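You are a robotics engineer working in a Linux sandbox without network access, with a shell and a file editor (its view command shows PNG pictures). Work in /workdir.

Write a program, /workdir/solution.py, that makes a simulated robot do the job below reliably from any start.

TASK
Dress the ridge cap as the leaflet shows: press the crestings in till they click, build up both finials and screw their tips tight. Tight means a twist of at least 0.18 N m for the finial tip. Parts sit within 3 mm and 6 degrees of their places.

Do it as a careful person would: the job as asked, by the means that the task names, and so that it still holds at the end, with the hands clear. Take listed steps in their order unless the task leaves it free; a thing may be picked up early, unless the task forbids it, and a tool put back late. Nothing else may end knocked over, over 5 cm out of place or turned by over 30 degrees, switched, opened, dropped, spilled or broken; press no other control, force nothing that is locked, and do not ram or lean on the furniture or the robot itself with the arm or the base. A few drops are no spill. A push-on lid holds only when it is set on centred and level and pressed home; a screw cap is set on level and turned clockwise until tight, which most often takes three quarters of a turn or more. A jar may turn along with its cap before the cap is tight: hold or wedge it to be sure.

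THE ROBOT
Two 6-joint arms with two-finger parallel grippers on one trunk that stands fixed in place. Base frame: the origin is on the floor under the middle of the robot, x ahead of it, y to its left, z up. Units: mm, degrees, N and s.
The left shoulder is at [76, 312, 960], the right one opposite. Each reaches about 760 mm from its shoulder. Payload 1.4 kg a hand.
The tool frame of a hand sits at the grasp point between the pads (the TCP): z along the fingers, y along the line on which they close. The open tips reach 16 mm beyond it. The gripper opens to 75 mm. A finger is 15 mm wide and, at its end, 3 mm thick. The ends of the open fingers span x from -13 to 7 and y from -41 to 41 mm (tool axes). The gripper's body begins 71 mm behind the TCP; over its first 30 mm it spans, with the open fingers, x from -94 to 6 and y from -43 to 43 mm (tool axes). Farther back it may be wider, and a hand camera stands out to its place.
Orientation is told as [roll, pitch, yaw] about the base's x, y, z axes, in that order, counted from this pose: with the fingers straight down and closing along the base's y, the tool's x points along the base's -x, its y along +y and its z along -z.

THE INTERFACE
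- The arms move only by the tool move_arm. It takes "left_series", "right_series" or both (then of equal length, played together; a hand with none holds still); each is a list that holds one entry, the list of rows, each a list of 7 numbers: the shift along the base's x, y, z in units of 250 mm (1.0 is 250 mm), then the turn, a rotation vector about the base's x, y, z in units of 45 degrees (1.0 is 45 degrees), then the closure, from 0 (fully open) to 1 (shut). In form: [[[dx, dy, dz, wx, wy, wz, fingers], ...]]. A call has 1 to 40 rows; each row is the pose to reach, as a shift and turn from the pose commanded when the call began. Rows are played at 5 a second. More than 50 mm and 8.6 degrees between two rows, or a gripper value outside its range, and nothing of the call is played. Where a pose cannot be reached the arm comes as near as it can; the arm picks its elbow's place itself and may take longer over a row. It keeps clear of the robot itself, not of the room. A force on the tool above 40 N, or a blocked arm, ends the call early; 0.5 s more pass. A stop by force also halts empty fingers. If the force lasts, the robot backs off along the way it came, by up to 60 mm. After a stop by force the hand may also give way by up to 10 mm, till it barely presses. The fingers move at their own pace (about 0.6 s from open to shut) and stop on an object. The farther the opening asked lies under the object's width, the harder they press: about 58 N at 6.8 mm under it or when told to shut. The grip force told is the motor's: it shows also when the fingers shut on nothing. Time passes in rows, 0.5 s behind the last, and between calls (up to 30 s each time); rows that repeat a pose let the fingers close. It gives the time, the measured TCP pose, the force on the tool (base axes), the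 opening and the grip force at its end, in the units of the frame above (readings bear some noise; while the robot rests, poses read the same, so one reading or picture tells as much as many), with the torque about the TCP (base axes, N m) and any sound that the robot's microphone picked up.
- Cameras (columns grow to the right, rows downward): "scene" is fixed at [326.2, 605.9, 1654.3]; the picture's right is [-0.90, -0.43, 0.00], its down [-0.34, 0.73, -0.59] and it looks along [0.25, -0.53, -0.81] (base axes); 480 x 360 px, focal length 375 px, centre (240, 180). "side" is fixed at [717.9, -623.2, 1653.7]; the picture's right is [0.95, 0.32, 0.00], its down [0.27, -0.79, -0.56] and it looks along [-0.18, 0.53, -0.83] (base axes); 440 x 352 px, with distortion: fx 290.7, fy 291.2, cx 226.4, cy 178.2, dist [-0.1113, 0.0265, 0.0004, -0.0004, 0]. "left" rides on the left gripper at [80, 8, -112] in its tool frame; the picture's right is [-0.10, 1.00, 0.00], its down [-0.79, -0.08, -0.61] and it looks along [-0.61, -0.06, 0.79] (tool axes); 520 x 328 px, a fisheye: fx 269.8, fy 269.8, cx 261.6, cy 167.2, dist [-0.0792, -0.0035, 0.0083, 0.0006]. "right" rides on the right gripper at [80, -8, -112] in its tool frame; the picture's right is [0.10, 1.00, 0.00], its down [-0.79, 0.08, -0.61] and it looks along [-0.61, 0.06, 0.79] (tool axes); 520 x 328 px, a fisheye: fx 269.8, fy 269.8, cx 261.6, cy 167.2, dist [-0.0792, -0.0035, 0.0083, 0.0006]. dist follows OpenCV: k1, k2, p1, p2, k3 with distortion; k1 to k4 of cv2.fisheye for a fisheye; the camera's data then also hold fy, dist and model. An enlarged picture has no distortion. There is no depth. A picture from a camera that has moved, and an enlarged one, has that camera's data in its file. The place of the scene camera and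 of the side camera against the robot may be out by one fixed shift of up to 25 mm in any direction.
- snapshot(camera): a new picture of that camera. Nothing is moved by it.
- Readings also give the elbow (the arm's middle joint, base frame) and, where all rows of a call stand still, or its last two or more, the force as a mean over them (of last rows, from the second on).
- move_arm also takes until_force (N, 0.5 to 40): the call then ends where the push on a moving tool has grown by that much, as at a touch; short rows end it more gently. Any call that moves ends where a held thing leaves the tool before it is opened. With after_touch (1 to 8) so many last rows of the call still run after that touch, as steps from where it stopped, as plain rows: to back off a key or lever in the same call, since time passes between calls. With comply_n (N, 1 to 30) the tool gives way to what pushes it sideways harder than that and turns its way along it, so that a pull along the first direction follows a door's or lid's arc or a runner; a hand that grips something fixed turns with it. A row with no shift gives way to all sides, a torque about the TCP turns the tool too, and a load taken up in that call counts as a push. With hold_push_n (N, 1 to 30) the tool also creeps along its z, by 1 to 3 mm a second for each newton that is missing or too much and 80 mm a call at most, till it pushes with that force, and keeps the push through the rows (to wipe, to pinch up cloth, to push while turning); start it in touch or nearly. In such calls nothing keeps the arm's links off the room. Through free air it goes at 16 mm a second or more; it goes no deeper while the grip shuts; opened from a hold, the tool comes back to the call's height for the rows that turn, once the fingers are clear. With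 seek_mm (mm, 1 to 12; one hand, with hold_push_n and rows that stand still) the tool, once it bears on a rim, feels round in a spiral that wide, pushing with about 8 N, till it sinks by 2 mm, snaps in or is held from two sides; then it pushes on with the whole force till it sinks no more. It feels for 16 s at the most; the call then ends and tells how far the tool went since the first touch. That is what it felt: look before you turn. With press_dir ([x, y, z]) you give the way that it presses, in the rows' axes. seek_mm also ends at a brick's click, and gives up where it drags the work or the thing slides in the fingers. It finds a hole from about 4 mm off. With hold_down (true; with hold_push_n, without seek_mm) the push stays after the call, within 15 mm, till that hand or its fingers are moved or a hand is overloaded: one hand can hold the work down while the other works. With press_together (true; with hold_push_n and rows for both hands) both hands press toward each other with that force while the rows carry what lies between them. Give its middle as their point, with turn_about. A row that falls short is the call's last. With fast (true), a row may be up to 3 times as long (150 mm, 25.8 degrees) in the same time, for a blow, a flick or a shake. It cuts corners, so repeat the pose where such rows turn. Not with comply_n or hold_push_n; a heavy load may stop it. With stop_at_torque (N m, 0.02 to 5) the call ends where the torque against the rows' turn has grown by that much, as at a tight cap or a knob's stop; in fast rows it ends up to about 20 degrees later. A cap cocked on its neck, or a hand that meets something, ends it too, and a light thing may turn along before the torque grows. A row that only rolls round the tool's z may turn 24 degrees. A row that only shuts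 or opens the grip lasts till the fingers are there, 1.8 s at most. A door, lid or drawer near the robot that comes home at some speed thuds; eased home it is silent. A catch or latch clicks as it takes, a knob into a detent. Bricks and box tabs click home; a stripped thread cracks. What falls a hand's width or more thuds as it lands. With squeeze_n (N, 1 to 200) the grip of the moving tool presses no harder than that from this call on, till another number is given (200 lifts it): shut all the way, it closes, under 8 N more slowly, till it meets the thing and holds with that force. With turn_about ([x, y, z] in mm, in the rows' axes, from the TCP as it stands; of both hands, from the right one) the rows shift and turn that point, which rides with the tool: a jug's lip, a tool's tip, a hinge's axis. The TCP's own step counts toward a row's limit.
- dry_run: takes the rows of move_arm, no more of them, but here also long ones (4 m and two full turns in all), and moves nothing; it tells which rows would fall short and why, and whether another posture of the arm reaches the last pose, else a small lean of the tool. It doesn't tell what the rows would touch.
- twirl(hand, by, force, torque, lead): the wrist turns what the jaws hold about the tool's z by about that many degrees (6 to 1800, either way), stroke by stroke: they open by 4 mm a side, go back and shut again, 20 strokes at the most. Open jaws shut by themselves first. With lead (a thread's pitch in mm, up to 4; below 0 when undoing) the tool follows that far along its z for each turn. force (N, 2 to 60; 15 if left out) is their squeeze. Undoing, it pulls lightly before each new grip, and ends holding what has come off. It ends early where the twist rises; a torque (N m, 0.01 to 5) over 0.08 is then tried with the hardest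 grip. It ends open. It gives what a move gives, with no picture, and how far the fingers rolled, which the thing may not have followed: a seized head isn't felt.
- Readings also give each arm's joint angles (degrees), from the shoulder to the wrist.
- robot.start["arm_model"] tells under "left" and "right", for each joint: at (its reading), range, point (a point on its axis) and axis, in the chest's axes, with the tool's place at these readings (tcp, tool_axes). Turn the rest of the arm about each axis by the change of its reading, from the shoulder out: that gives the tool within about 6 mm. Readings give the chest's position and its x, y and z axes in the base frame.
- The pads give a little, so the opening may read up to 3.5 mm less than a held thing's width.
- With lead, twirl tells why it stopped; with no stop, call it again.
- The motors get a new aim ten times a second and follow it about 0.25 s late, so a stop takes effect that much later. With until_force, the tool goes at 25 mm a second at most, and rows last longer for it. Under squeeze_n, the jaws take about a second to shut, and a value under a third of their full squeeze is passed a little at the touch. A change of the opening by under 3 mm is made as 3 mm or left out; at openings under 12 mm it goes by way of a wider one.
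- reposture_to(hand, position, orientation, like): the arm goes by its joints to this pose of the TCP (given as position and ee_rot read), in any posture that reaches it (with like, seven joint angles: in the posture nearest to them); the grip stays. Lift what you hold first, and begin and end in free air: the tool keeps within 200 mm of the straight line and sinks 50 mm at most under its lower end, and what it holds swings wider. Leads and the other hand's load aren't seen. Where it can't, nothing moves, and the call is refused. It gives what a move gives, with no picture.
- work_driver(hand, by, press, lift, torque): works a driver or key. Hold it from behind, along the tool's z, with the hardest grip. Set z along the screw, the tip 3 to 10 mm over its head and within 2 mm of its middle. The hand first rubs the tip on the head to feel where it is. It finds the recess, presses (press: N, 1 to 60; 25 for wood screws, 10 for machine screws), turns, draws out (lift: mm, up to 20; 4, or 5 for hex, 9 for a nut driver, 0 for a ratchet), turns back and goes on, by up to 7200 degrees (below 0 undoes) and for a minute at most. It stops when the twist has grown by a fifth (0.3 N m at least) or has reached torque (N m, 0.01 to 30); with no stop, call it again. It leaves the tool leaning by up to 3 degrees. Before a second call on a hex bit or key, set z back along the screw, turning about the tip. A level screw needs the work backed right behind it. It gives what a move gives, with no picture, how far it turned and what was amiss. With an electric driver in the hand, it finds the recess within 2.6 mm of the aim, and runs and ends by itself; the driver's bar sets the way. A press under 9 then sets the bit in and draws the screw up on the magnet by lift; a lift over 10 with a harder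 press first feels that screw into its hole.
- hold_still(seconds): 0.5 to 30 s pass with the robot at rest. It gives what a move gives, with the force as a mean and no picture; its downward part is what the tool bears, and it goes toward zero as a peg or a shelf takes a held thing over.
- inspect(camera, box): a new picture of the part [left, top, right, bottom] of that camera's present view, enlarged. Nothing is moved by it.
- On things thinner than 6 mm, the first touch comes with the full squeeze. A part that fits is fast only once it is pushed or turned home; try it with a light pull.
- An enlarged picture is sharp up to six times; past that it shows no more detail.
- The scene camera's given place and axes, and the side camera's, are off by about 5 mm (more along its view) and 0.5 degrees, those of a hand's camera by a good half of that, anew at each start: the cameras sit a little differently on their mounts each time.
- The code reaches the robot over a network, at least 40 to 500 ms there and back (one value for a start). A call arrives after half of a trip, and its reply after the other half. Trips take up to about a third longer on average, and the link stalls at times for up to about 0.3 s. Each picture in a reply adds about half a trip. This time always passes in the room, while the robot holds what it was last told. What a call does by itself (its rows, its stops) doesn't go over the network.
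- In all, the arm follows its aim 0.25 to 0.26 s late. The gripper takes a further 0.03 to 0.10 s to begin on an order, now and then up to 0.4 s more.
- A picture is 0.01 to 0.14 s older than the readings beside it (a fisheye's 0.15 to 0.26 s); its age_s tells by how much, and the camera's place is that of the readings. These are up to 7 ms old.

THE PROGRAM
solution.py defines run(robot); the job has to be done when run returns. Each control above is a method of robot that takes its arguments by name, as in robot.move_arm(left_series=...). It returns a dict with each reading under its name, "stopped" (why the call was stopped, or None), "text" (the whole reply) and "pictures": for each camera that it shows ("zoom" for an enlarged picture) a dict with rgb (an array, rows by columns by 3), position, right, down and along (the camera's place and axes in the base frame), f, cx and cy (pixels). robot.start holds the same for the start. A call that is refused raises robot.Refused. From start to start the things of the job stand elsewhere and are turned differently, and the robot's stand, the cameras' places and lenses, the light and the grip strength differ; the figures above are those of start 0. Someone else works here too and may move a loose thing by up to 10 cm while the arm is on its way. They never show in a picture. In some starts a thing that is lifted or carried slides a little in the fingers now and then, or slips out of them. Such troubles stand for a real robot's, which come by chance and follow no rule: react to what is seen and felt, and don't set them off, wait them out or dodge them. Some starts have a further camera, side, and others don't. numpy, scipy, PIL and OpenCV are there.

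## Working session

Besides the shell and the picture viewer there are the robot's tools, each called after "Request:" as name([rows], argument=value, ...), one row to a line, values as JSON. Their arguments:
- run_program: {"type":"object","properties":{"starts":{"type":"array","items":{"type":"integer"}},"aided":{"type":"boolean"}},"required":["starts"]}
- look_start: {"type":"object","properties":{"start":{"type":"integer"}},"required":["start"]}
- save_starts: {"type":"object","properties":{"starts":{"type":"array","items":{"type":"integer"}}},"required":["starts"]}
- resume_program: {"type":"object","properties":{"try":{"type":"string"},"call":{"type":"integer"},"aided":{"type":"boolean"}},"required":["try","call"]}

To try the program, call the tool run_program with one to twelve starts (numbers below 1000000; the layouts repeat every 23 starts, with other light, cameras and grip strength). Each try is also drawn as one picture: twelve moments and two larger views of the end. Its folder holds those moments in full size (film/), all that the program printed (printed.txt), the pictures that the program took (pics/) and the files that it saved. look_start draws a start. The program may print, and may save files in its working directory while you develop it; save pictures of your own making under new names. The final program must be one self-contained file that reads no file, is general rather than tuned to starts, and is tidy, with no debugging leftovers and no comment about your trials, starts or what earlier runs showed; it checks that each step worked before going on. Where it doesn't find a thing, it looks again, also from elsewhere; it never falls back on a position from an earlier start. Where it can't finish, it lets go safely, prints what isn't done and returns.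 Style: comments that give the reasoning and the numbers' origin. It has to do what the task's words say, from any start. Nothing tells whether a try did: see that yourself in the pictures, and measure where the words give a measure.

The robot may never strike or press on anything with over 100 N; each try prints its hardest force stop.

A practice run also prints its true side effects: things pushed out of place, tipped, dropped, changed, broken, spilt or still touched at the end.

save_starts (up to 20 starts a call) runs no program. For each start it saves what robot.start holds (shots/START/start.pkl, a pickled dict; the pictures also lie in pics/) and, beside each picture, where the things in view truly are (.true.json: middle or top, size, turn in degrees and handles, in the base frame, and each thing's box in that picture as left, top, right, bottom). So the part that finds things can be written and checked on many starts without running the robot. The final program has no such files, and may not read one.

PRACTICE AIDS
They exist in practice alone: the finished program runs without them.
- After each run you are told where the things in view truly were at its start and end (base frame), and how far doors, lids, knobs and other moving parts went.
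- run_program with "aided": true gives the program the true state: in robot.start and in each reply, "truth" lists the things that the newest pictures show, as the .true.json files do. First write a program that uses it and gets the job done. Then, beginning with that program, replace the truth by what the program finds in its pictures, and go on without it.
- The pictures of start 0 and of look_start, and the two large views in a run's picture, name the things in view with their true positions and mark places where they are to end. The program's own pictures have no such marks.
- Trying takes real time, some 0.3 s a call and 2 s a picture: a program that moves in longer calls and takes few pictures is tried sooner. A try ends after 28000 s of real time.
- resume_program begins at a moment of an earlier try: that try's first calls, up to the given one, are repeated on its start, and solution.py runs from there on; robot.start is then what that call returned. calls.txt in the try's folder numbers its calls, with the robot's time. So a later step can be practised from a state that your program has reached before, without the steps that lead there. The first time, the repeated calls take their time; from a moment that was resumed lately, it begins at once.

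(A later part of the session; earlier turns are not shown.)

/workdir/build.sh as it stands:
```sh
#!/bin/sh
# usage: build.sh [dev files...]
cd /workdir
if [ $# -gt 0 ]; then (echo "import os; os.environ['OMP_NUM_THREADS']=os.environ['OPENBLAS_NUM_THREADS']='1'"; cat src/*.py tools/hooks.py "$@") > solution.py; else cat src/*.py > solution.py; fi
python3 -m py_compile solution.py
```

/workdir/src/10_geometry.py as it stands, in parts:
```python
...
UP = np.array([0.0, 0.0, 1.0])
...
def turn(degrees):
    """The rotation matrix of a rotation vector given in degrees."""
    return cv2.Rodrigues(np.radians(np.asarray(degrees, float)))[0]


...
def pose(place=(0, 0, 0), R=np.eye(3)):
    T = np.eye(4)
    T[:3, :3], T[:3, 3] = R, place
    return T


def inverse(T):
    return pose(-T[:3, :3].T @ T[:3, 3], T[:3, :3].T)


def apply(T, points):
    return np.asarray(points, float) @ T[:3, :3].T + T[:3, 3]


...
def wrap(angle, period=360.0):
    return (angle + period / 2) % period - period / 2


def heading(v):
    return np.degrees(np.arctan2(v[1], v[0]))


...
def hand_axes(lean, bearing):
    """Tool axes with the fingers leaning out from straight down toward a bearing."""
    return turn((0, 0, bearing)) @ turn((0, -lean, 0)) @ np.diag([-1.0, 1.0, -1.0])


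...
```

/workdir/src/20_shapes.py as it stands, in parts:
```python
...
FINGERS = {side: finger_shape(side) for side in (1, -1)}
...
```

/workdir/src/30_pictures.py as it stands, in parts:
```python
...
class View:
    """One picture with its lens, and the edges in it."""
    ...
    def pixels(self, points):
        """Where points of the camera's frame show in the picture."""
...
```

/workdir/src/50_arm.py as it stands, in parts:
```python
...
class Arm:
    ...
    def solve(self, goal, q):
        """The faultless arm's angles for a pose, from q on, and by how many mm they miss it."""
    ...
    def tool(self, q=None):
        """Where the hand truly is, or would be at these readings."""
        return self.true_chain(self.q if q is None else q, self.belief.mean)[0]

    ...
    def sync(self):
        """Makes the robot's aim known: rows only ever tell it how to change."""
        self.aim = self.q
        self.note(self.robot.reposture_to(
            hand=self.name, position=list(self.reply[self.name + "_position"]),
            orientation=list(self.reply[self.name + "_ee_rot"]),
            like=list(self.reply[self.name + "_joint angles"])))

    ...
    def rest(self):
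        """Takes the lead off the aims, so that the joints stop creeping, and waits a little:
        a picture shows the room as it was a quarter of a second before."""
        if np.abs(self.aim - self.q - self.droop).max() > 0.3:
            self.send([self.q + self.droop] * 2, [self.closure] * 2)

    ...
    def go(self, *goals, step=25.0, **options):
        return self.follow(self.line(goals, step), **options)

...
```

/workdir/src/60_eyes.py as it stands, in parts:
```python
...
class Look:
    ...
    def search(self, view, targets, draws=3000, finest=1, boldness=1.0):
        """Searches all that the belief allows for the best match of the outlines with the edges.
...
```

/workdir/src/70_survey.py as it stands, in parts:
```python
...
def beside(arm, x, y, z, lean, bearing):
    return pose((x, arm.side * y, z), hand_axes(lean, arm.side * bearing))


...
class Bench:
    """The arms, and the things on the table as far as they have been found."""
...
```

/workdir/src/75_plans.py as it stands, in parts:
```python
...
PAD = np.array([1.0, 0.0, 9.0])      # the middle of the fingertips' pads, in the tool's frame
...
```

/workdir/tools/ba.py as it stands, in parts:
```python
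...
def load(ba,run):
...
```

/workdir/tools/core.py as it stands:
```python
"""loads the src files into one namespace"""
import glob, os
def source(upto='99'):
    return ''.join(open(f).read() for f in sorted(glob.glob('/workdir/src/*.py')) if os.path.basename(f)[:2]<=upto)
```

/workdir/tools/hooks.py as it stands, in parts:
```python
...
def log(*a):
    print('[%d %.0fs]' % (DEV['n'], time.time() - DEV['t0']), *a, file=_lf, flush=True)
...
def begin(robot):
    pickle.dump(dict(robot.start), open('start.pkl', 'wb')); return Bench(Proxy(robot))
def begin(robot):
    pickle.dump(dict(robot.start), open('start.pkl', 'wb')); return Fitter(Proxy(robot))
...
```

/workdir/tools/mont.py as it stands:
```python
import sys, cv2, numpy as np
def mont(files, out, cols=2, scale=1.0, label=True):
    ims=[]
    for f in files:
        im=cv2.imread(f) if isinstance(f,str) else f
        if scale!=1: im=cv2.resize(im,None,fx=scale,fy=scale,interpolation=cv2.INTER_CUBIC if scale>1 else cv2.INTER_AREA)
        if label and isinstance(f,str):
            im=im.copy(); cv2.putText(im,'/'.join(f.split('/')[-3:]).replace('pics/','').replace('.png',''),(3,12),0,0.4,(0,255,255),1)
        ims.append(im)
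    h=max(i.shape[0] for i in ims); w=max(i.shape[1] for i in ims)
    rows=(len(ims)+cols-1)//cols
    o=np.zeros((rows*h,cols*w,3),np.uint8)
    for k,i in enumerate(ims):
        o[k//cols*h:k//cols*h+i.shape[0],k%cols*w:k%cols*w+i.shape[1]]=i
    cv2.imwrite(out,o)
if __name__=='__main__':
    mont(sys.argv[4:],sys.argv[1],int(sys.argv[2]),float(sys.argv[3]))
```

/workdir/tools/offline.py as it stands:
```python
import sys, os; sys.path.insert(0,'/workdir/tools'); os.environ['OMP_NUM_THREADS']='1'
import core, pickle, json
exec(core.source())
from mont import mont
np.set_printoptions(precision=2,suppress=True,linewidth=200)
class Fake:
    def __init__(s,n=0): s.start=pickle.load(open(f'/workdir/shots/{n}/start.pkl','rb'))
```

View /workdir/v/m.png

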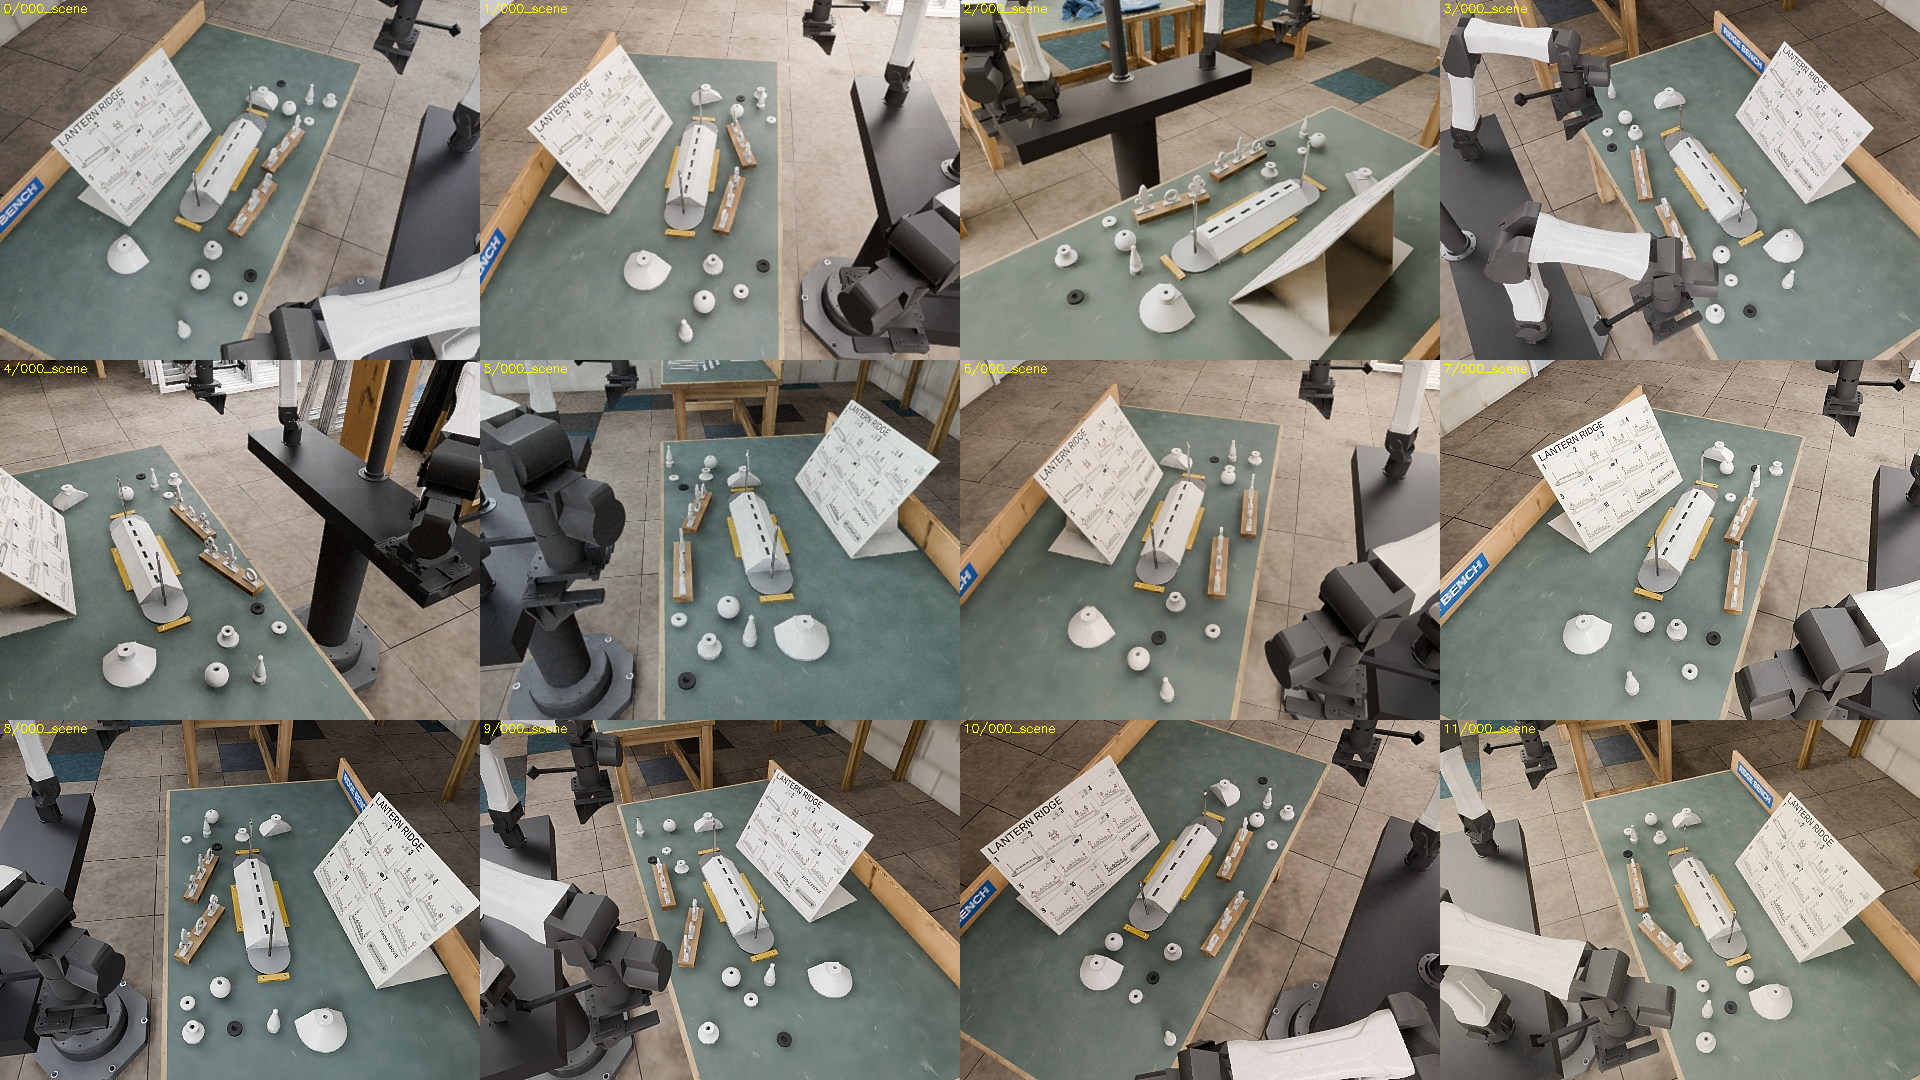

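```bash
cd /workdir && cat > tools/x9.py <<'E'
def run(robot):
    b = begin(robot); arm = b.arms[0]; arm.sync()
    arm.go(beside(arm, 540, 60, 1020, 55, -12), step=40)
    arm.rest()
    w = robot.snapshot(camera='left')['pictures']['left']['rgb']; cv2.imwrite('wide.png', w[..., ::-1])
    v = View(robot.snapshot(camera='left')['pictures']['left'])
    cam = arm.tool() @ arm.told_mount
    c = v.pixels(apply(inverse(cam), (870, -20, 850)))
    box = [int(c[0] - 130), int(max(c[1] - 85, 0)), int(c[0] + 130), int(c[1] + 85)]
    cv2.imwrite('leaf.png', robot.inspect(camera='left', box=box)['pictures']['zoom']['rgb'][..., ::-1])
E
./build.sh tools/x9.py
```

```text
(no output)
```

Request:
run_program(starts=[1,3,5,7,8,10], aided=true)

```text
start 1: the program ran to its end; ended at 6 s after 6 calls; force stops 0; side effects: none; picture: runs/033_start1/film.png
truly, at the start (base frame, mm): end hood middle [737.0, 316.0, 767.0], turned 76.0 degrees; weather washer middle [450.0, 264.0, 744.0], turned 91.0 degrees; finial pedestal middle [573.0, 277.0, 758.0], turned 98.0 degrees; finial globe middle [581.0, 378.0, 762.0], turned 124.0 degrees; finial collar middle [500.0, 339.0, 746.0], turned 74.0 degrees; end hood middle [685.0, -429.0, 767.0], turned -64.0 degrees; weather washer middle [550.0, -427.0, 744.0], turned -87.0 degrees; finial pedestal middle [478.0, -451.0, 758.0], turned -119.0 degrees; finial globe middle [558.0, -327.0, 762.0], turned -85.0 degrees; finial collar middle [436.0, -308.0, 746.0], turned -92.0 degrees; lily cresting middle [548.0, 81.0, 793.0], turned -99.0 degrees; clover cresting middle [536.0, 10.0, 783.0], turned -99.0 degrees; ring cresting middle [559.0, 152.0, 774.0], turned -99.0 degrees; finial tip middle [612.0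, 449.0, 779.0], turned -66.0 degrees; lily cresting middle [558.0, -231.0, 793.0], turned -70.0 degrees; clover cresting middle [509.0, -96.0, 783.0], turned -70.0 degrees
truly, at the end (base frame, mm): end hood middle [737.0, 316.0, 767.0], turned 76.0 degrees; weather washer middle [450.0, 264.0, 744.0], turned 91.0 degrees; finial pedestal middle [573.0, 277.0, 758.0], turned 98.0 degrees; finial globe middle [581.0, 378.0, 762.0], turned 124.0 degrees; finial collar middle [500.0, 339.0, 746.0], turned 74.0 degrees; end hood middle [685.0, -429.0, 767.0], turned -64.0 degrees; weather washer middle [550.0, -427.0, 744.0], turned -87.0 degrees; finial pedestal middle [478.0, -451.0, 758.0], turned -119.0 degrees; finial globe middle [558.0, -327.0, 762.0], turned -85.0 degrees; finial collar middle [436.0, -308.0, 746.0], turned -92.0 degrees; lily cresting middle [548.0, 81.0, 793.0], turned -99.0 degrees; clover cresting middle [536.0, 10.0, 783.0], turned -99.0 degrees; ring cresting middle [559.0, 152.0, 774.0], turned -99.0 degrees; finial tip middle [612.0, 449.0, 779.0], turned -66.0 degrees; lily cresting middle [558.0, -231.0, 793.0], turned -70.0 degrees; clover cresting middle [509.0, -96.0, 783.0], turned -70.0 degrees

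start 3: the program ran to its end; ended at 5 s after 6 calls; force stops 0; side effects: none; picture: runs/033_start3/film.png
truly, at the start (base frame, mm): end hood middle [737.0, 342.0, 767.0], turned 80.0 degrees; weather washer middle [461.0, 220.0, 744.0], turned 59.0 degrees; finial pedestal middle [554.0, 237.0, 758.0], turned 75.0 degrees; finial globe middle [553.0, 310.0, 762.0], turned 92.0 degrees; finial collar middle [476.0, 289.0, 746.0], turned 75.0 degrees; end hood middle [741.0, -367.0, 767.0], turned -87.0 degrees; weather washer middle [545.0, -469.0, 744.0], turned -85.0 degrees; finial pedestal middle [462.0, -432.0, 758.0], turned -73.0 degrees; finial globe middle [562.0, -301.0, 762.0], turned -99.0 degrees; finial collar middle [549.0, -373.0, 746.0], turned -101.0 degrees; lily cresting middle [495.0, 66.0, 793.0], turned -108.0 degrees; clover cresting middle [472.0, -2.0, 783.0], turned -108.0 degrees; ring cresting middle [517.0, 134.0, 774.0], turned -108.0 degrees; finial tip middle [565.0, 456.0, 779.0], turned -96.0 degrees; lily cresting middle [479.0, -242.0, 793.0], turned -96.0 degrees; clover cresting middle [493.0, -99.0, 783.0], turned -96.0 degrees
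truly, at the end (base frame, mm): end hood middle [737.0, 342.0, 767.0], turned 80.0 degrees; weather washer middle [461.0, 220.0, 744.0], turned 59.0 degrees; finial pedestal middle [554.0, 237.0, 758.0], turned 75.0 degrees; finial globe middle [553.0, 310.0, 762.0], turned 92.0 degrees; finial collar middle [476.0, 289.0, 746.0], turned 75.0 degrees; end hood middle [741.0, -367.0, 767.0], turned -87.0 degrees; weather washer middle [545.0, -469.0, 744.0], turned -85.0 degrees; finial pedestal middle [462.0, -432.0, 758.0], turned -73.0 degrees; finial globe middle [562.0, -301.0, 762.0], turned -99.0 degrees; finial collar middle [549.0, -373.0, 746.0], turned -101.0 degrees; lily cresting middle [495.0, 66.0, 793.0], turned -108.0 degrees; clover cresting middle [472.0, -2.0, 783.0], turned -108.0 degrees; ring cresting middle [517.0, 134.0, 774.0], turned -108.0 degrees; finial tip middle [565.0, 456.0, 779.0], turned -96.0 degrees; lily cresting middle [479.0, -242.0, 793.0], turned -96.0 degrees; clover cresting middle [493.0, -99.0, 783.0], turned -96.0 degrees

start 5: the program ran to its end; ended at 8 s after 6 calls; force stops 0; side effects: none; picture: runs/033_start5/film.png
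truly, at the start (base frame, mm): end hood middle [683.0, 263.0, 767.0], turned 93.0 degrees; weather washer middle [479.0, 234.0, 744.0], turned 87.0 degrees; finial pedestal middle [559.0, 288.0, 758.0], turned 71.0 degrees; finial globe middle [584.0, 368.0, 762.0], turned 89.0 degrees; finial collar middle [449.0, 294.0, 746.0], turned 90.0 degrees; end hood middle [695.0, -418.0, 767.0], turned -95.0 degrees; weather washer middle [453.0, -474.0, 744.0], turned -98.0 degrees; finial pedestal middle [503.0, -408.0, 758.0], turned -110.0 degrees; finial globe middle [553.0, -320.0, 762.0], turned -89.0 degrees; finial collar middle [445.0, -329.0, 746.0], turned -96.0 degrees; lily cresting middle [515.0, 79.0, 793.0], turned -109.0 degrees; clover cresting middle [492.0, 10.0, 783.0], turned -109.0 degrees; ring cresting middle [539.0, 147.0, 774.0], turned -109.0 degrees; finial tip middle [437.0, 400.0, 779.0], turned -92.0 degrees; lily cresting middle [457.0, -245.0, 793.0], turned -92.0 degrees; clover cresting middle [461.0, -101.0, 783.0], turned -92.0 degrees
truly, at the end (base frame, mm): end hood middle [683.0, 263.0, 767.0], turned 93.0 degrees; weather washer middle [479.0, 234.0, 744.0], turned 87.0 degrees; finial pedestal middle [559.0, 288.0, 758.0], turned 71.0 degrees; finial globe middle [584.0, 368.0, 762.0], turned 89.0 degrees; finial collar middle [449.0, 294.0, 746.0], turned 90.0 degrees; end hood middle [695.0, -418.0, 767.0], turned -95.0 degrees; weather washer middle [453.0, -474.0, 744.0], turned -98.0 degrees; finial pedestal middle [503.0, -408.0, 758.0], turned -110.0 degrees; finial globe middle [553.0, -320.0, 762.0], turned -89.0 degrees; finial collar middle [445.0, -329.0, 746.0], turned -96.0 degrees; lily cresting middle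 [515.0, 79.0, 793.0], turned -109.0 degrees; clover cresting middle [492.0, 10.0, 783.0], turned -109.0 degrees; ring cresting middle [539.0, 147.0, 774.0], turned -109.0 degrees; finial tip middle [437.0, 400.0, 779.0], turned -92.0 degrees; lily cresting middle [457.0, -245.0, 793.0], turned -92.0 degrees; clover cresting middle [461.0, -101.0, 783.0], turned -92.0 degrees

start 7: the program ran to its end; ended at 6 s after 6 calls; force stops 0; side effects: none; picture: runs/033_start7/film.png
truly, at the start (base frame, mm): end hood middle [758.0, 357.0, 767.0], turned 107.0 degrees; weather washer middle [477.0, 251.0, 744.0], turned 68.0 degrees; finial pedestal middle [564.0, 263.0, 758.0], turned 67.0 degrees; finial globe middle [640.0, 278.0, 762.0], turned 74.0 degrees; finial collar middle [501.0, 348.0, 746.0], turned 66.0 degrees; end hood middle [681.0, -483.0, 767.0], turned -98.0 degrees; weather washer middle [537.0, -438.0, 744.0], turned -95.0 degrees; finial pedestal middle [468.0, -448.0, 758.0], turned -91.0 degrees; finial globe middle [630.0, -383.0, 762.0], turned -87.0 degrees; finial collar middle [578.0, -253.0, 746.0], turned -90.0 degrees; lily cresting middle [471.0, 70.0, 793.0], turned -80.0 degrees; clover cresting middle [483.0, -1.0, 783.0], turned -80.0 degrees; ring cresting middle [459.0, 141.0, 774.0], turned -80.0 degrees; finial tip middle [603.0, 425.0, 779.0], turned -103.0 degrees; lily cresting middle [512.0, -233.0, 793.0], turned -93.0 degrees; clover cresting middle [520.0, -89.0, 783.0], turned -93.0 degrees
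truly, at the end (base frame, mm): end hood middle [758.0, 357.0, 767.0], turned 107.0 degrees; weather washer middle [477.0, 251.0, 744.0], turned 68.0 degrees; finial pedestal middle [564.0, 263.0, 758.0], turned 67.0 degrees; finial globe middle [640.0, 278.0, 762.0], turned 74.0 degrees; finial collar middle [501.0, 348.0, 746.0], turned 66.0 degrees; end hood middle [681.0, -483.0, 767.0], turned -98.0 degrees; weather washer middle [537.0, -438.0, 744.0], turned -95.0 degrees; finial pedestal middle [468.0, -448.0, 758.0], turned -91.0 degrees; finial globe middle [630.0, -383.0, 762.0], turned -87.0 degrees; finial collar middle [578.0, -253.0, 746.0], turned -90.0 degrees; lily cresting middle [471.0, 70.0, 793.0], turned -80.0 degrees; clover cresting middle [483.0, -1.0, 783.0], turned -80.0 degrees; ring cresting middle [459.0, 141.0, 774.0], turned -80.0 degrees; finial tip middle [603.0, 425.0, 779.0], turned -103.0 degrees; lily cresting middle [512.0, -233.0, 793.0], turned -93.0 degrees; clover cresting middle [520.0, -89.0, 783.0], turned -93.0 degrees

start 8: the program ran to its end; ended at 8 s after 6 calls; force stops 0; side effects: none; picture: runs/033_start8/film.png
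truly, at the start (base frame, mm): end hood middle [779.0, 318.0, 767.0], turned 105.0 degrees; weather washer middle [572.0, 230.0, 744.0], turned 119.0 degrees; finial pedestal middle [663.0, 269.0, 758.0], turned 98.0 degrees; finial globe middle [568.0, 382.0, 762.0], turned 112.0 degrees; finial collar middle [473.0, 279.0, 746.0], turned 108.0 degrees; end hood middle [753.0, -444.0, 767.0], turned -86.0 degrees; weather washer middle [561.0, -408.0, 744.0], turned -124.0 degrees; finial pedestal middle [471.0, -407.0, 758.0], turned -86.0 degrees; finial globe middle [539.0, -312.0, 762.0], turned -112.0 degrees; finial collar middle [460.0, -335.0, 746.0], turned -70.0 degrees; lily cresting middle [516.0, 82.0, 793.0], turned -113.0 degrees; clover cresting middle [488.0, 15.0, 783.0], turned -113.0 degrees; ring cresting middle [544.0, 148.0, 774.0], turned -113.0 degrees; finial tip middle [544.0, 303.0, 779.0], turned -125.0 degrees; lily cresting middle [463.0, -192.0, 793.0], turned -123.0 degrees; clover cresting middle [540.0, -70.0, 783.0], turned -123.0 degrees
truly, at the end (base frame, mm): end hood middle [779.0, 318.0, 767.0], turned 105.0 degrees; weather washer middle [572.0, 230.0, 744.0], turned 119.0 degrees; finial pedestal middle [663.0, 269.0, 758.0], turned 98.0 degrees; finial globe middle [568.0, 382.0, 762.0], turned 112.0 degrees; finial collar middle [473.0, 279.0, 746.0], turned 108.0 degrees; end hood middle [753.0, -444.0, 767.0], turned -86.0 degrees; weather washer middle [561.0, -408.0, 744.0], turned -124.0 degrees; finial pedestal middle [471.0, -407.0, 758.0], turned -86.0 degrees; finial globe middle [539.0, -312.0, 762.0], turned -112.0 degrees; finial collar middle [460.0, -335.0, 746.0], turned -70.0 degrees; lily cresting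 middle [516.0, 82.0, 793.0], turned -113.0 degrees; clover cresting middle [488.0, 15.0, 783.0], turned -113.0 degrees; ring cresting middle [544.0, 148.0, 774.0], turned -113.0 degrees; finial tip middle [544.0, 303.0, 779.0], turned -125.0 degrees; lily cresting middle [463.0, -192.0, 793.0], turned -123.0 degrees; clover cresting middle [540.0, -70.0, 783.0], turned -123.0 degrees

start 10: the program ran to its end; ended at 7 s after 6 calls; force stops 0; side effects: none; picture: runs/033_start10/film.png
truly, at the start (base frame, mm): end hood middle [691.0, 341.0, 767.0], turned 102.0 degrees; weather washer middle [561.0, 283.0, 744.0], turned 85.0 degrees; finial pedestal middle [549.0, 197.0, 758.0], turned 94.0 degrees; finial globe middle [701.0, 249.0, 762.0], turned 94.0 degrees; finial collar middle [574.0, 345.0, 746.0], turned 93.0 degrees; end hood middle [676.0, -413.0, 767.0], turned -119.0 degrees; weather washer middle [589.0, -522.0, 744.0], turned -114.0 degrees; finial pedestal middle [455.0, -407.0, 758.0], turned -67.0 degrees; finial globe middle [531.0, -325.0, 762.0], turned -101.0 degrees; finial collar middle [450.0, -263.0, 746.0], turned -72.0 degrees; lily cresting middle [458.0, 60.0, 793.0], turned -93.0 degrees; clover cresting middle [454.0, -12.0, 783.0], turned -93.0 degrees; ring cresting middle [463.0, 132.0, 774.0], turned -93.0 degrees; finial tip middle [445.0, 396.0, 779.0], turned -127.0 degrees; lily cresting middle [543.0, -247.0, 793.0], turned -86.0 degrees; clover cresting middle [533.0, -104.0, 783.0], turned -86.0 degrees
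truly, at the end (base frame, mm): end hood middle [691.0, 341.0, 767.0], turned 102.0 degrees; weather washer middle [561.0, 283.0, 744.0], turned 85.0 degrees; finial pedestal middle [549.0, 197.0, 758.0], turned 94.0 degrees; finial globe middle [701.0, 249.0, 762.0], turned 94.0 degrees; finial collar middle [574.0, 345.0, 746.0], turned 93.0 degrees; end hood middle [676.0, -413.0, 767.0], turned -119.0 degrees; weather washer middle [589.0, -522.0, 744.0], turned -114.0 degrees; finial pedestal middle [455.0, -407.0, 758.0], turned -67.0 degrees; finial globe middle [531.0, -325.0, 762.0], turned -101.0 degrees; finial collar middle [450.0, -263.0, 746.0], turned -72.0 degrees; lily cresting middle [458.0, 60.0, 793.0], turned -93.0 degrees; clover cresting middle [454.0, -12.0, 783.0], turned -93.0 degrees; ring cresting middle [463.0, 132.0, 774.0], turned -93.0 degrees; finial tip middle [445.0, 396.0, 779.0], turned -127.0 degrees; lily cresting middle [543.0, -247.0, 793.0], turned -86.0 degrees; clover cresting middle [533.0, -104.0, 783.0], turned -86.0 degrees
```

```bash
cd /workdir && python3 tools/mont.py v/m.png 2 1.3 runs/033_start{1,3,5,7,8,10}/leaf.png; python3 -c "
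import cv2;print(cv2.imread('/workdir/v/m.png').shape)"
```

```text
(2028, 1352, 3)
```

View /workdir/v/m.png

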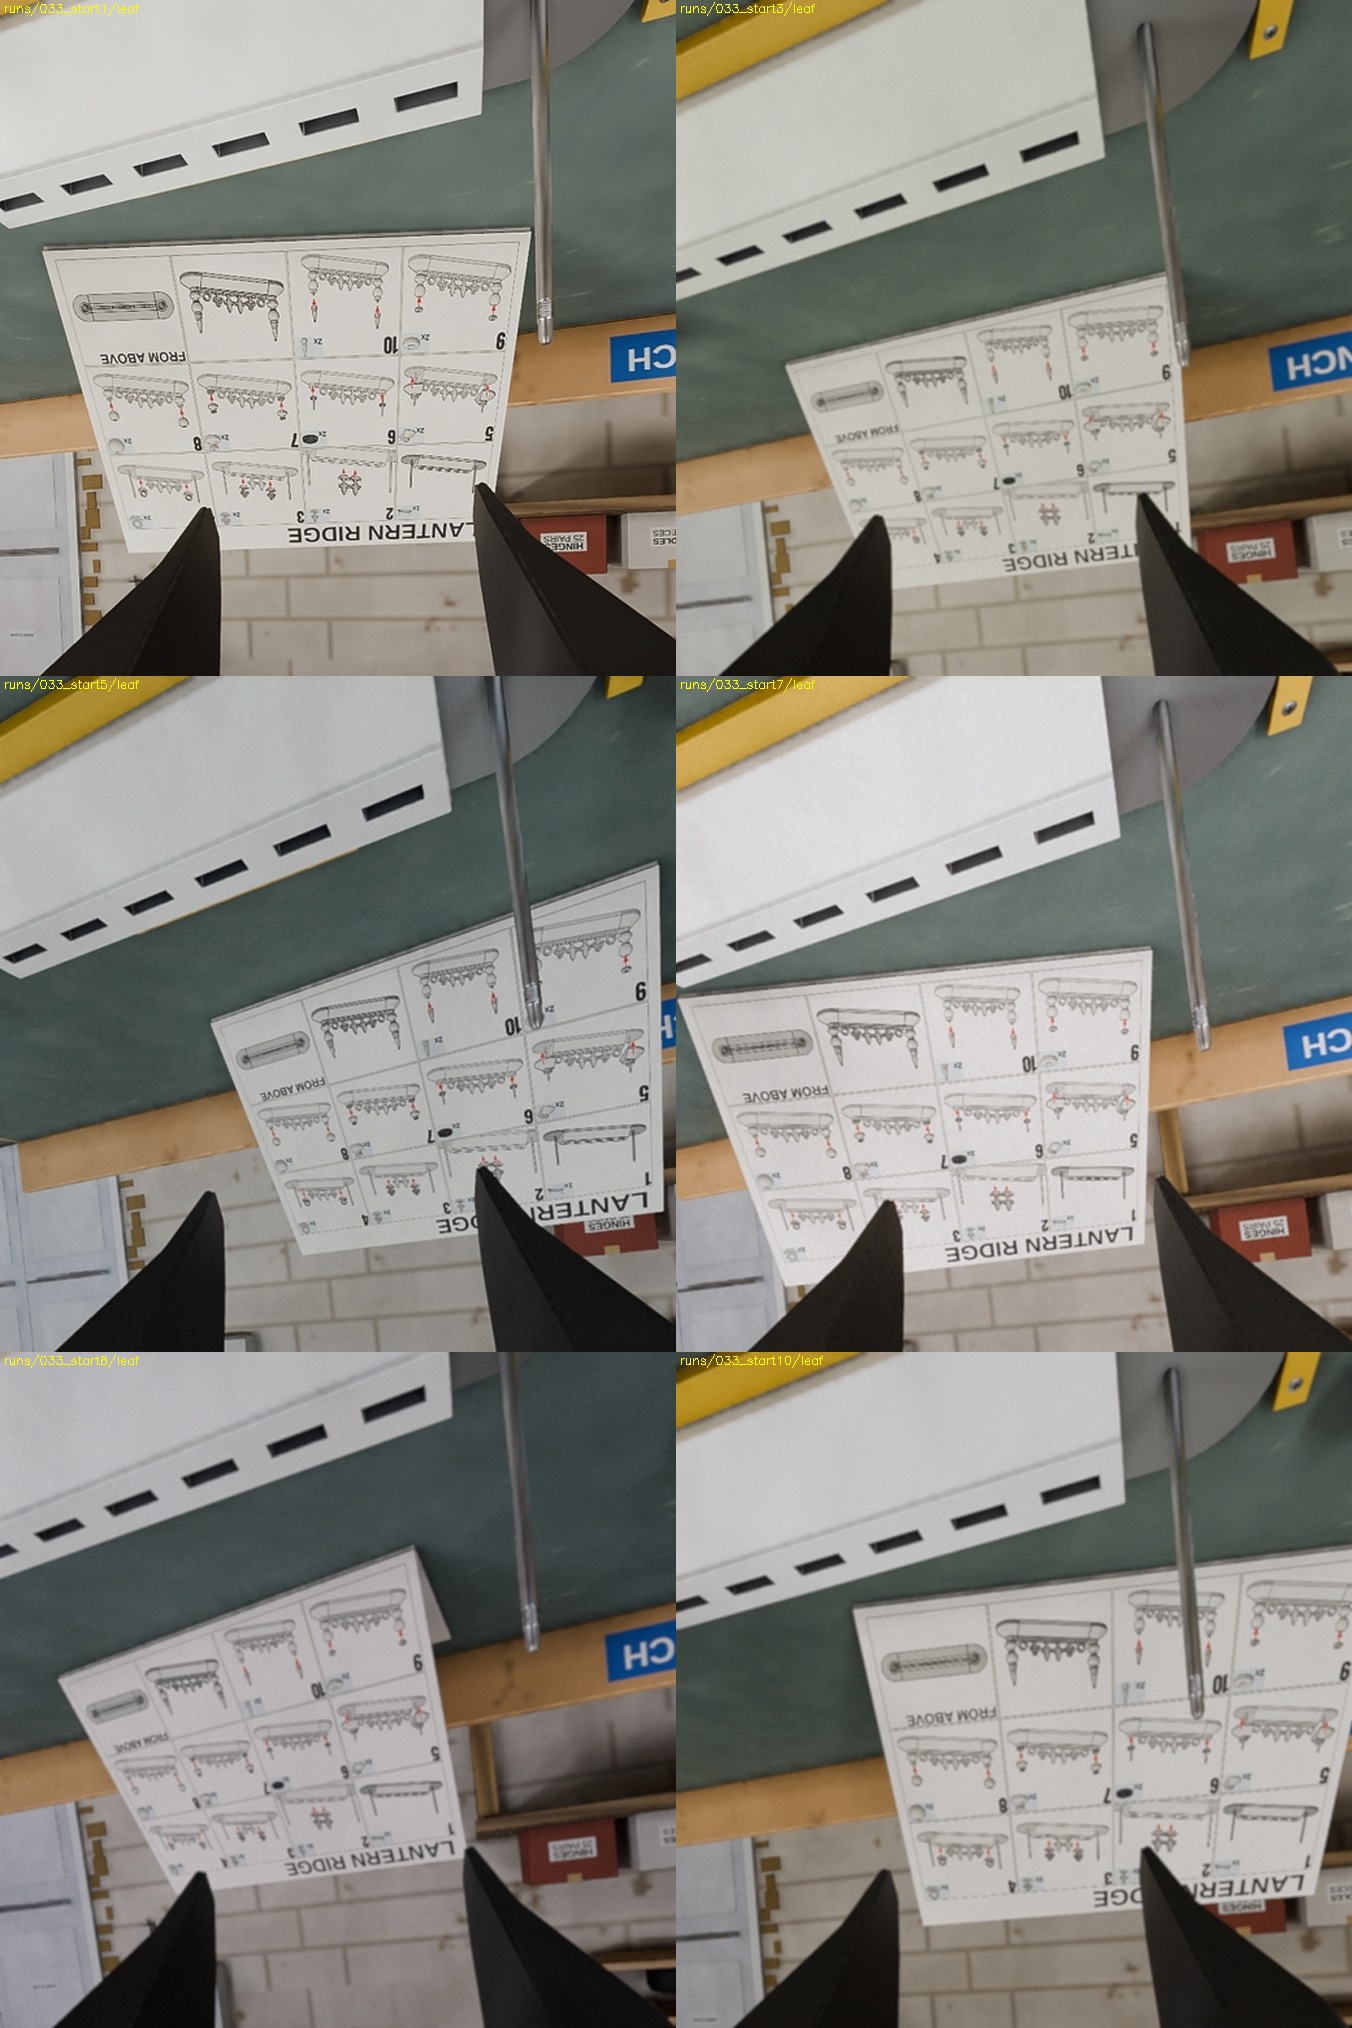

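```bash
cd /workdir && cat > /tmp/q.py <<'E'
import re,sys,collections,numpy as np
Q=collections.defaultdict(list)
for run in sys.argv[1:]:
  for l in open(run+'/log.txt'):
    if '  fit' in l:
        views=re.search(r'fit . \[(.*?)\]',l).group(1)
        for k,q,n in re.findall(r'(\w+):([\d.]+)/(\d+)',l):
            if int(n)>25: Q[k].append((float(q),int(n),views))
for k,v in Q.items():
    q=np.array([a[0] for a in v]); print(k,len(v),np.percentile(q,[0,2,10,50]).round(2),sorted(v)[:5])
E
python3 /tmp/q.py runs/026_start0 runs/027_start0; grep -v "CHECKP" runs/027_start0/log.txt | sed -n '/PLAN globe 1/,/FITTED globe 1/p' | cut -c1-230
```

```text
ridge 270 [0.28 0.43 0.54 0.74] [(0.28, 138, '272'), (0.32, 28, '752'), (0.32, 109, '314'), (0.36, 159, '528'), (0.4, 198, '402')]
hood 184 [0.26 0.31 0.59 0.81] [(0.26, 120, '612'), (0.29, 76, '529'), (0.29, 103, '629'), (0.31, 76, '533'), (0.31, 113, '616')]
lily 332 [0.26 0.35 0.45 0.58] [(0.26, 28, '341'), (0.31, 202, '281'), (0.33, 158, '335'), (0.33, 196, '336'), (0.35, 33, '303')]
clover 259 [0.15 0.39 0.55 0.67] [(0.15, 256, '246'), (0.16, 234, '245'), (0.16, 287, '83'), (0.21, 235, '245'), (0.26, 212, '82')]
ring 184 [0.16 0.45 0.58 0.72] [(0.16, 147, '83'), (0.22, 115, '82'), (0.38, 98, '245'), (0.4, 181, '564'), (0.47, 225, '464')]
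pedestal 77 [0.36 0.39 0.55 0.71] [(0.36, 241, '660'), (0.39, 151, '747'), (0.39, 279, '637'), (0.49, 106, '636'), (0.51, 159, '789')]
globe 92 [0.46 0.58 0.67 0.87] [(0.46, 113, '835'), (0.54, 29, '259'), (0.59, 38, '815'), (0.59, 62, '819'), (0.64, 38, '289')]
tip 36 [0.73 0.76 0.78 0.88] [(0.73, 136, '755'), (0.77, 131, '665'), (0.78, 64, '797'), (0.78, 136, '759'), (0.78, 171, '680')]
washer 46 [0.51 0.61 0.66 0.88] [(0.51, 72, '629'), (0.62, 28, '628'), (0.63, 63, '538'), (0.64, 45, '563'), (0.66, 61, '542')]
collar 50 [0.41 0.52 0.63 0.74] [(0.41, 62, '811'), (0.52, 48, '834'), (0.58, 58, '865'), (0.62, 226, '820'), (0.63, 48, '387')]
[702 930s] PLAN globe 1 left 0.51 lean 50.0 [549.43 325.89 740.59] bearings -0 -20
[705 936s]   fit l [705] d [ 0.03 -1.12  0.27] [-0.04 -0.04 -0.04] ridge:0.85/106 hood:0.75/74 globe:0.93/83 lily:0.74/65 clover:0.75/70 ring:0.60/50 clover:0.75/42 washer:0.93/14 tip:0.88/96 pedestal:0.77/44 lily:0.72/57 ring:0.8
[706 937s]   fit l [706] d [-0.02 -0.02  0.03] [-0.    0.01 -0.  ] globe:0.94/256
[709 940s]   fit l [709] d [ 0.48 -1.27 -0.19] [-0.03 -0.06 -0.21] ridge:0.59/98 hood:0.70/73 globe:0.86/70 lily:0.68/58 clover:0.69/71 ring:0.68/47 clover:0.59/43 washer:0.84/17 tip:0.83/96 collar:0.75/66 pedestal:0.68/40 lily:0.
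[710 941s]   fit l [710] d [-0.09 -0.02 -0.03] [-0.01  0.01  0.01] globe:0.93/248
[711 942s]   settle [ 0.63  0.81 -3.34  0.09 -0.01  0.13] -> [ 0.69  0.35 -0.08  0.01  0.09  0.03] tries 1 J3 121
[713 944s]   fit l [713] d [0.11 0.09 0.22] [ 0.03 -0.07  0.05] ridge:0.61/97 hood:0.70/72 globe:0.93/70 lily:0.61/55 clover:0.73/67 ring:0.61/45 clover:0.62/40 washer:0.79/17 tip:0.81/97 collar:0.76/77 pedestal:0.71/40 lily:0.64/
[714 945s]   fit l [714] d [-0.03 -0.01 -0.03] [-0.01  0.01  0.  ] globe:0.93/249
[718 948s]   settle [-0.14  0.63 -6.2   0.05  0.27  0.1 ] -> [-0.01  0.21 -0.19 -0.1   0.38  0.06] tries 4 J3 121
[722 953s]   fit l [722] d [ 0.1  -0.77 -0.52] [-0.02  0.04 -0.05] ridge:0.84/111 hood:0.77/75 lily:0.76/68 clover:0.78/69 ring:0.57/51 clover:0.73/41 washer:0.93/14 tip:0.91/95 pedestal:0.77/43 lily:0.70/57 ring:0.84/11
[722 953s]   fit l [722] d [-0.  0. -0.] [ 0.  0. -0.] globe:0.91/58
[723 954s]   fit l [723] d [-0. -0.  0.] [-0. -0.  0.] globe:0.98/195
[723 954s] TAKEN w 44.6 in-hand off [-0.09  0.07 -0.19] [ 0.79 -0.11  0.08] TRUE [562.0, 321.0, 812.0] yaw 56.0 tilt 1 z [789.0, 834.0] err [-8.57  4.55 -0.65]
[726 963s]   fit l [726] d [-0.08  1.98 -0.47] [0.06 0.07 0.09] ridge:0.78/146 lily:0.63/101 clover:0.74/87 ring:0.85/10 clover:0.53/62 hood:0.97/15 lily:0.55/85 pedestal:0.87/30 washer:0.82/5 ring:0.60/35
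[726 963s]   fit l [726] d [-0.  0. -0.] [ 0.  0. -0.] globe:0.96/57
[727 964s]   fit l [727] d [-0.12  0.01  0.23] [ 0.04 -0.01  0.02] ridge:0.51/50 globe:0.90/166
[730 968s]   fit l [730] d [0.05 0.33 0.06] [-0.01 -0.02  0.01] ridge:0.73/173 lily:0.63/95 clover:0.64/100 ring:0.90/27 clover:0.59/62 pedestal:0.60/17 hood:0.91/15 lily:0.54/84 pedestal:0.78/31 ring:0.59/35
[730 968s]   fit l [730] d [-0. -0. -0.] [-0.  0.  0.] globe:0.96/57
[731 970s]   fit l [731] d [-0.06 -0.04  0.12] [ 0.03 -0.03  0.  ] ridge:0.60/107 globe:0.92/133
[734 973s]   settle [ 0.75 -3.04  1.95 -0.1  -0.68 -0.32] -> [-0.62  0.27 -0.17  0.41 -0.04  0.3 ] tries 3 J3 62
[736 975s]   fit l [736] d [ 0.06  0.45 -0.07] [0.   0.01 0.02] ridge:0.75/163 lily:0.64/98 clover:0.72/99 ring:0.88/19 clover:0.60/65 pedestal:0.51/10 hood:0.81/17 lily:0.56/78 pedestal:0.86/31 ring:0.57/33
[736 975s]   fit l [736] d [-0.  0. -0.] [0. 0. 0.] globe:0.88/57
[737 976s]   fit l [737] d [-0.11  0.05  0.23] [ 0.04 -0.01  0.01] ridge:0.66/103 globe:0.86/123
[737 976s] LINED globe off [ 0.43 -0.66 79.16] [-0.28  0.25 -0.25] F [0.3, -0.3, -0.3] w 44.6 J3 62 TRUE [669.0, 129.0, 947.0] yaw 36.0 tilt 1 z [925.0, 970.0] err [-7.59  5.04 -0.43]
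[739 981s] ENTER globe off [ 0.33 -0.15 64.17] [-0.03  0.01 -0.15] F [1.7, -0.5, 0.9] w 44.6 J3 64 TRUE [669.0, 129.0, 933.0] yaw 37.0 tilt 1 z [910.0, 956.0] err [-7.99  4.85 -1.42]
[741 991s] LOWER globe off [ 0.88 -0.37  1.78] [-0.03 -0.02 -0.01] F [2.6, -1.4, 0.2] w 44.6 J3 73 TRUE [669.0, 128.0, 871.0] yaw 37.0 tilt 1 z [848.0, 893.0] err [-7.73  6.42 -1.8 ]
[746 999s]   fit l [746] d [ 0.14 -0.48 -0.12] [-0.01 -0.01 -0.03] ridge:0.56/168 globe:0.69/58 lily:0.74/93 clover:0.69/107 ring:0.68/78 clover:0.69/59 pedestal:0.70/61 hood:0.93/16 globe:0.48/9 lily:0.62/80 pedestal:0.72/29 wash
[747 1000s]   fit l [747] d [-0.04  0.11  0.02] [ 0.   -0.04 -0.01] ridge:0.44/56 globe:0.65/206 ring:0.64/137 pedestal:0.39/151
[748 1003s] FITTED globe 1 [ 0.5  -0.19 -0.11  0.06  0.11  0.  ] TRUE [670.0, 128.0, 868.0] yaw 37.0 tilt 0 z [846.0, 890.0] err [-8.79  6.08 -0.71]
```

```bash
cd /workdir && cat > /tmp/far.py <<'E'
exec(open('/workdir/tools/offline.py').read())
b=Bench(Fake(4)); arm=b.arms[1]; print(arm.points, arm.told_mount[:3,3])
for lean in (60,65,68,70,72,75,80,85):
  s=''
  for h in (52,56):
    for r in range(780,600,-1):
        T=pose((arm.points[0][0]+r,arm.points[0][1],740))@pose(h*UP-hand_axes(lean,0)@PAD,hand_axes(lean,0))
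        q,miss=arm.solve(T,arm.zero)
        if miss<.3: break
    F=apply(T,FINGERS[1].corners)
    s+='  h%d reach %d J3 %.0f cam clr %.1f tip +%.1f low %.1f'%(h,r,q[2],apply(T,arm.told_mount[:3,3])[2]-740-17,F[:,0].max()-arm.points[0][0]-r,F[:,2].min()-740)
  print(lean,s)
for n in range(12):
    s=''
    st=Fake(n).start
    for t in json.load(open(f'shots/{n}/pics/000_scene.true.json'))['things']:
        if 'hood' in t['name']:
            a=b.arms[0 if t['centre'][1]>0 else 1]; p=np.array(t['centre'])-turn((0,0,t['yaw']))@(14.9,0,0)
            s+=' r %.0f rel %.0f'%(np.linalg.norm((p-a.points[0])[:2]),wrap(heading(p-a.points[0])-t['yaw']))
    print(n,s)
E
python3 /tmp/far.py
```

```text
[[  60.14 -300.01  919.3 ]
 [  77.24 -310.42  960.2 ]
 [ 100.54 -324.72 1222.8 ]
 [ 315.21 -456.06 1205.6 ]
 [ 347.9  -476.07 1131.  ]
 [ 313.41 -455.66 1096.3 ]] [  80.24   -8.72 -111.91]
60   h52 reach 730 J3 14 cam clr 26.8 tip +8.4 low 44.2  h56 reach 730 J3 14 cam clr 30.8 tip +8.4 low 48.2
65   h52 reach 743 J3 14 cam clr 14.3 tip +8.2 low 44.4  h56 reach 743 J3 14 cam clr 18.3 tip +8.2 low 48.4
68   h52 reach 749 J3 19 cam clr 6.8 tip +8.1 low 44.7  h56 reach 750 J3 14 cam clr 10.8 tip +8.1 low 48.7
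70   h52 reach 753 J3 19 cam clr 1.9 tip +8.0 low 44.8  h56 reach 754 J3 14 cam clr 5.9 tip +8.0 low 48.8
72   h52 reach 757 J3 17 cam clr -3.0 tip +7.9 low 45.0  h56 reach 757 J3 19 cam clr 1.0 tip +7.9 low 49.0
75   h52 reach 762 J3 14 cam clr -10.2 tip +7.7 low 45.2  h56 reach 762 J3 18 cam clr -6.2 tip +7.7 low 49.2
80   h52 reach 767 J3 19 cam clr -22.0 tip +7.4 low 45.7  h56 reach 768 J3 17 cam clr -18.0 tip +7.4 low 49.7
85   h52 reach 770 J3 19 cam clr -33.4 tip +7.0 low 46.2  h56 reach 771 J3 18 cam clr -29.4 tip +7.0 low 50.2
0  r 708 rel -65 r 619 rel 89
1  r 673 rel -76 r 629 rel 53
2  r 696 rel -55 r 690 rel 79
3  r 675 rel -78 r 682 rel 83
4  r 730 rel -80 r 757 rel 47
5  r 626 rel -98 r 644 rel 86
6  r 706 rel -58 r 689 rel 93
7  r 703 rel -104 r 645 rel 83
8  r 723 rel -105 r 704 rel 75
9  r 658 rel -83 r 752 rel 102
10  r 634 rel -100 r 631 rel 110
11  r 704 rel -85 r 652 rel 93
```

```bash
cd /workdir && cp -r src /tmp/src_bak1 && cat tools/ed.py tools/core.py && cat > /tmp/lay2.py <<'E'
exec(open('/workdir/tools/offline.py').read())
for n in (4,9):
    for t in json.load(open(f'shots/{n}/pics/000_scene.true.json'))['things']: print(n,t['name'],t['centre'],t['yaw'])
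E
python3 /tmp/lay2.py; grep -h "ridge" runs/011_start4/printed.txt runs/011_start9/printed.txt | head; ls runs/011_start4 | head
```

```text
def sub(f,a,b,n=1):
    f=f if f.startswith('/') else '/workdir/'+f
    s=open(f).read(); assert a in s,(f,a); open(f,'w').write(s.replace(a,b,n))
def cut(f,a,b,new):
    f=f if f.startswith('/') else '/workdir/'+f
    s=open(f).read(); i=s.index(a); j=s.index(b,i) if b else len(s); open(f,'w').write(s[:i]+new+s[j:])
"""loads the src files into one namespace"""
import glob, os
def source(upto='99'):
    return ''.join(open(f).read() for f in sorted(glob.glob('/workdir/src/*.py')) if os.path.basename(f)[:2]<=upto)
4 end hood [792.0, 262.0, 767.0] 76.0
4 weather washer [474.0, 231.0, 744.0] 71.0
4 finial pedestal [576.0, 282.0, 758.0] 81.0
4 finial globe [639.0, 364.0, 762.0] 103.0
4 finial collar [459.0, 306.0, 746.0] 58.0
4 end hood [811.0, -459.0, 767.0] -58.0
4 weather washer [555.0, -495.0, 744.0] -68.0
4 finial pedestal [460.0, -403.0, 758.0] -82.0
4 finial globe [635.0, -377.0, 762.0] -66.0
4 finial collar [509.0, -331.0, 746.0] -54.0
4 lily cresting [479.0, 89.0, 793.0] -70.0
4 clover cresting [504.0, 22.0, 783.0] -70.0
4 ring cresting [455.0, 157.0, 774.0] -70.0
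4 finial tip [560.0, 399.0, 779.0] -99.0
4 lily cresting [504.0, -229.0, 793.0] -80.0
4 clover cresting [478.0, -87.0, 783.0] -80.0
9 end hood [718.0, 359.0, 767.0] 87.0
9 weather washer [468.0, 210.0, 744.0] 58.0
9 finial pedestal [551.0, 127.0, 758.0] 101.0
9 finial globe [570.0, 368.0, 762.0] 111.0
9 finial collar [527.0, 241.0, 746.0] 83.0
9 end hood [799.0, -425.0, 767.0] -110.0
9 weather washer [618.0, -515.0, 744.0] -121.0
9 finial pedestal [459.0, -445.0, 758.0] -93.0
9 finial globe [558.0, -332.0, 762.0] -123.0
9 finial collar [585.0, -400.0, 746.0] -86.0
9 lily cresting [474.0, 64.0, 793.0] -94.0
9 clover cresting [470.0, -8.0, 783.0] -94.0
9 ring cresting [479.0, 136.0, 774.0] -94.0
9 finial tip [458.0, 376.0, 779.0] -88.0
9 lily cresting [471.0, -228.0, 793.0] -115.0
9 clover cresting [533.0, -98.0, 783.0] -115.0
calls.txt
film
film.png
layout.pkl
log.txt
looks.pkl
o0002.jpg
o0003.jpg
o0004.jpg
o0005.jpg
```

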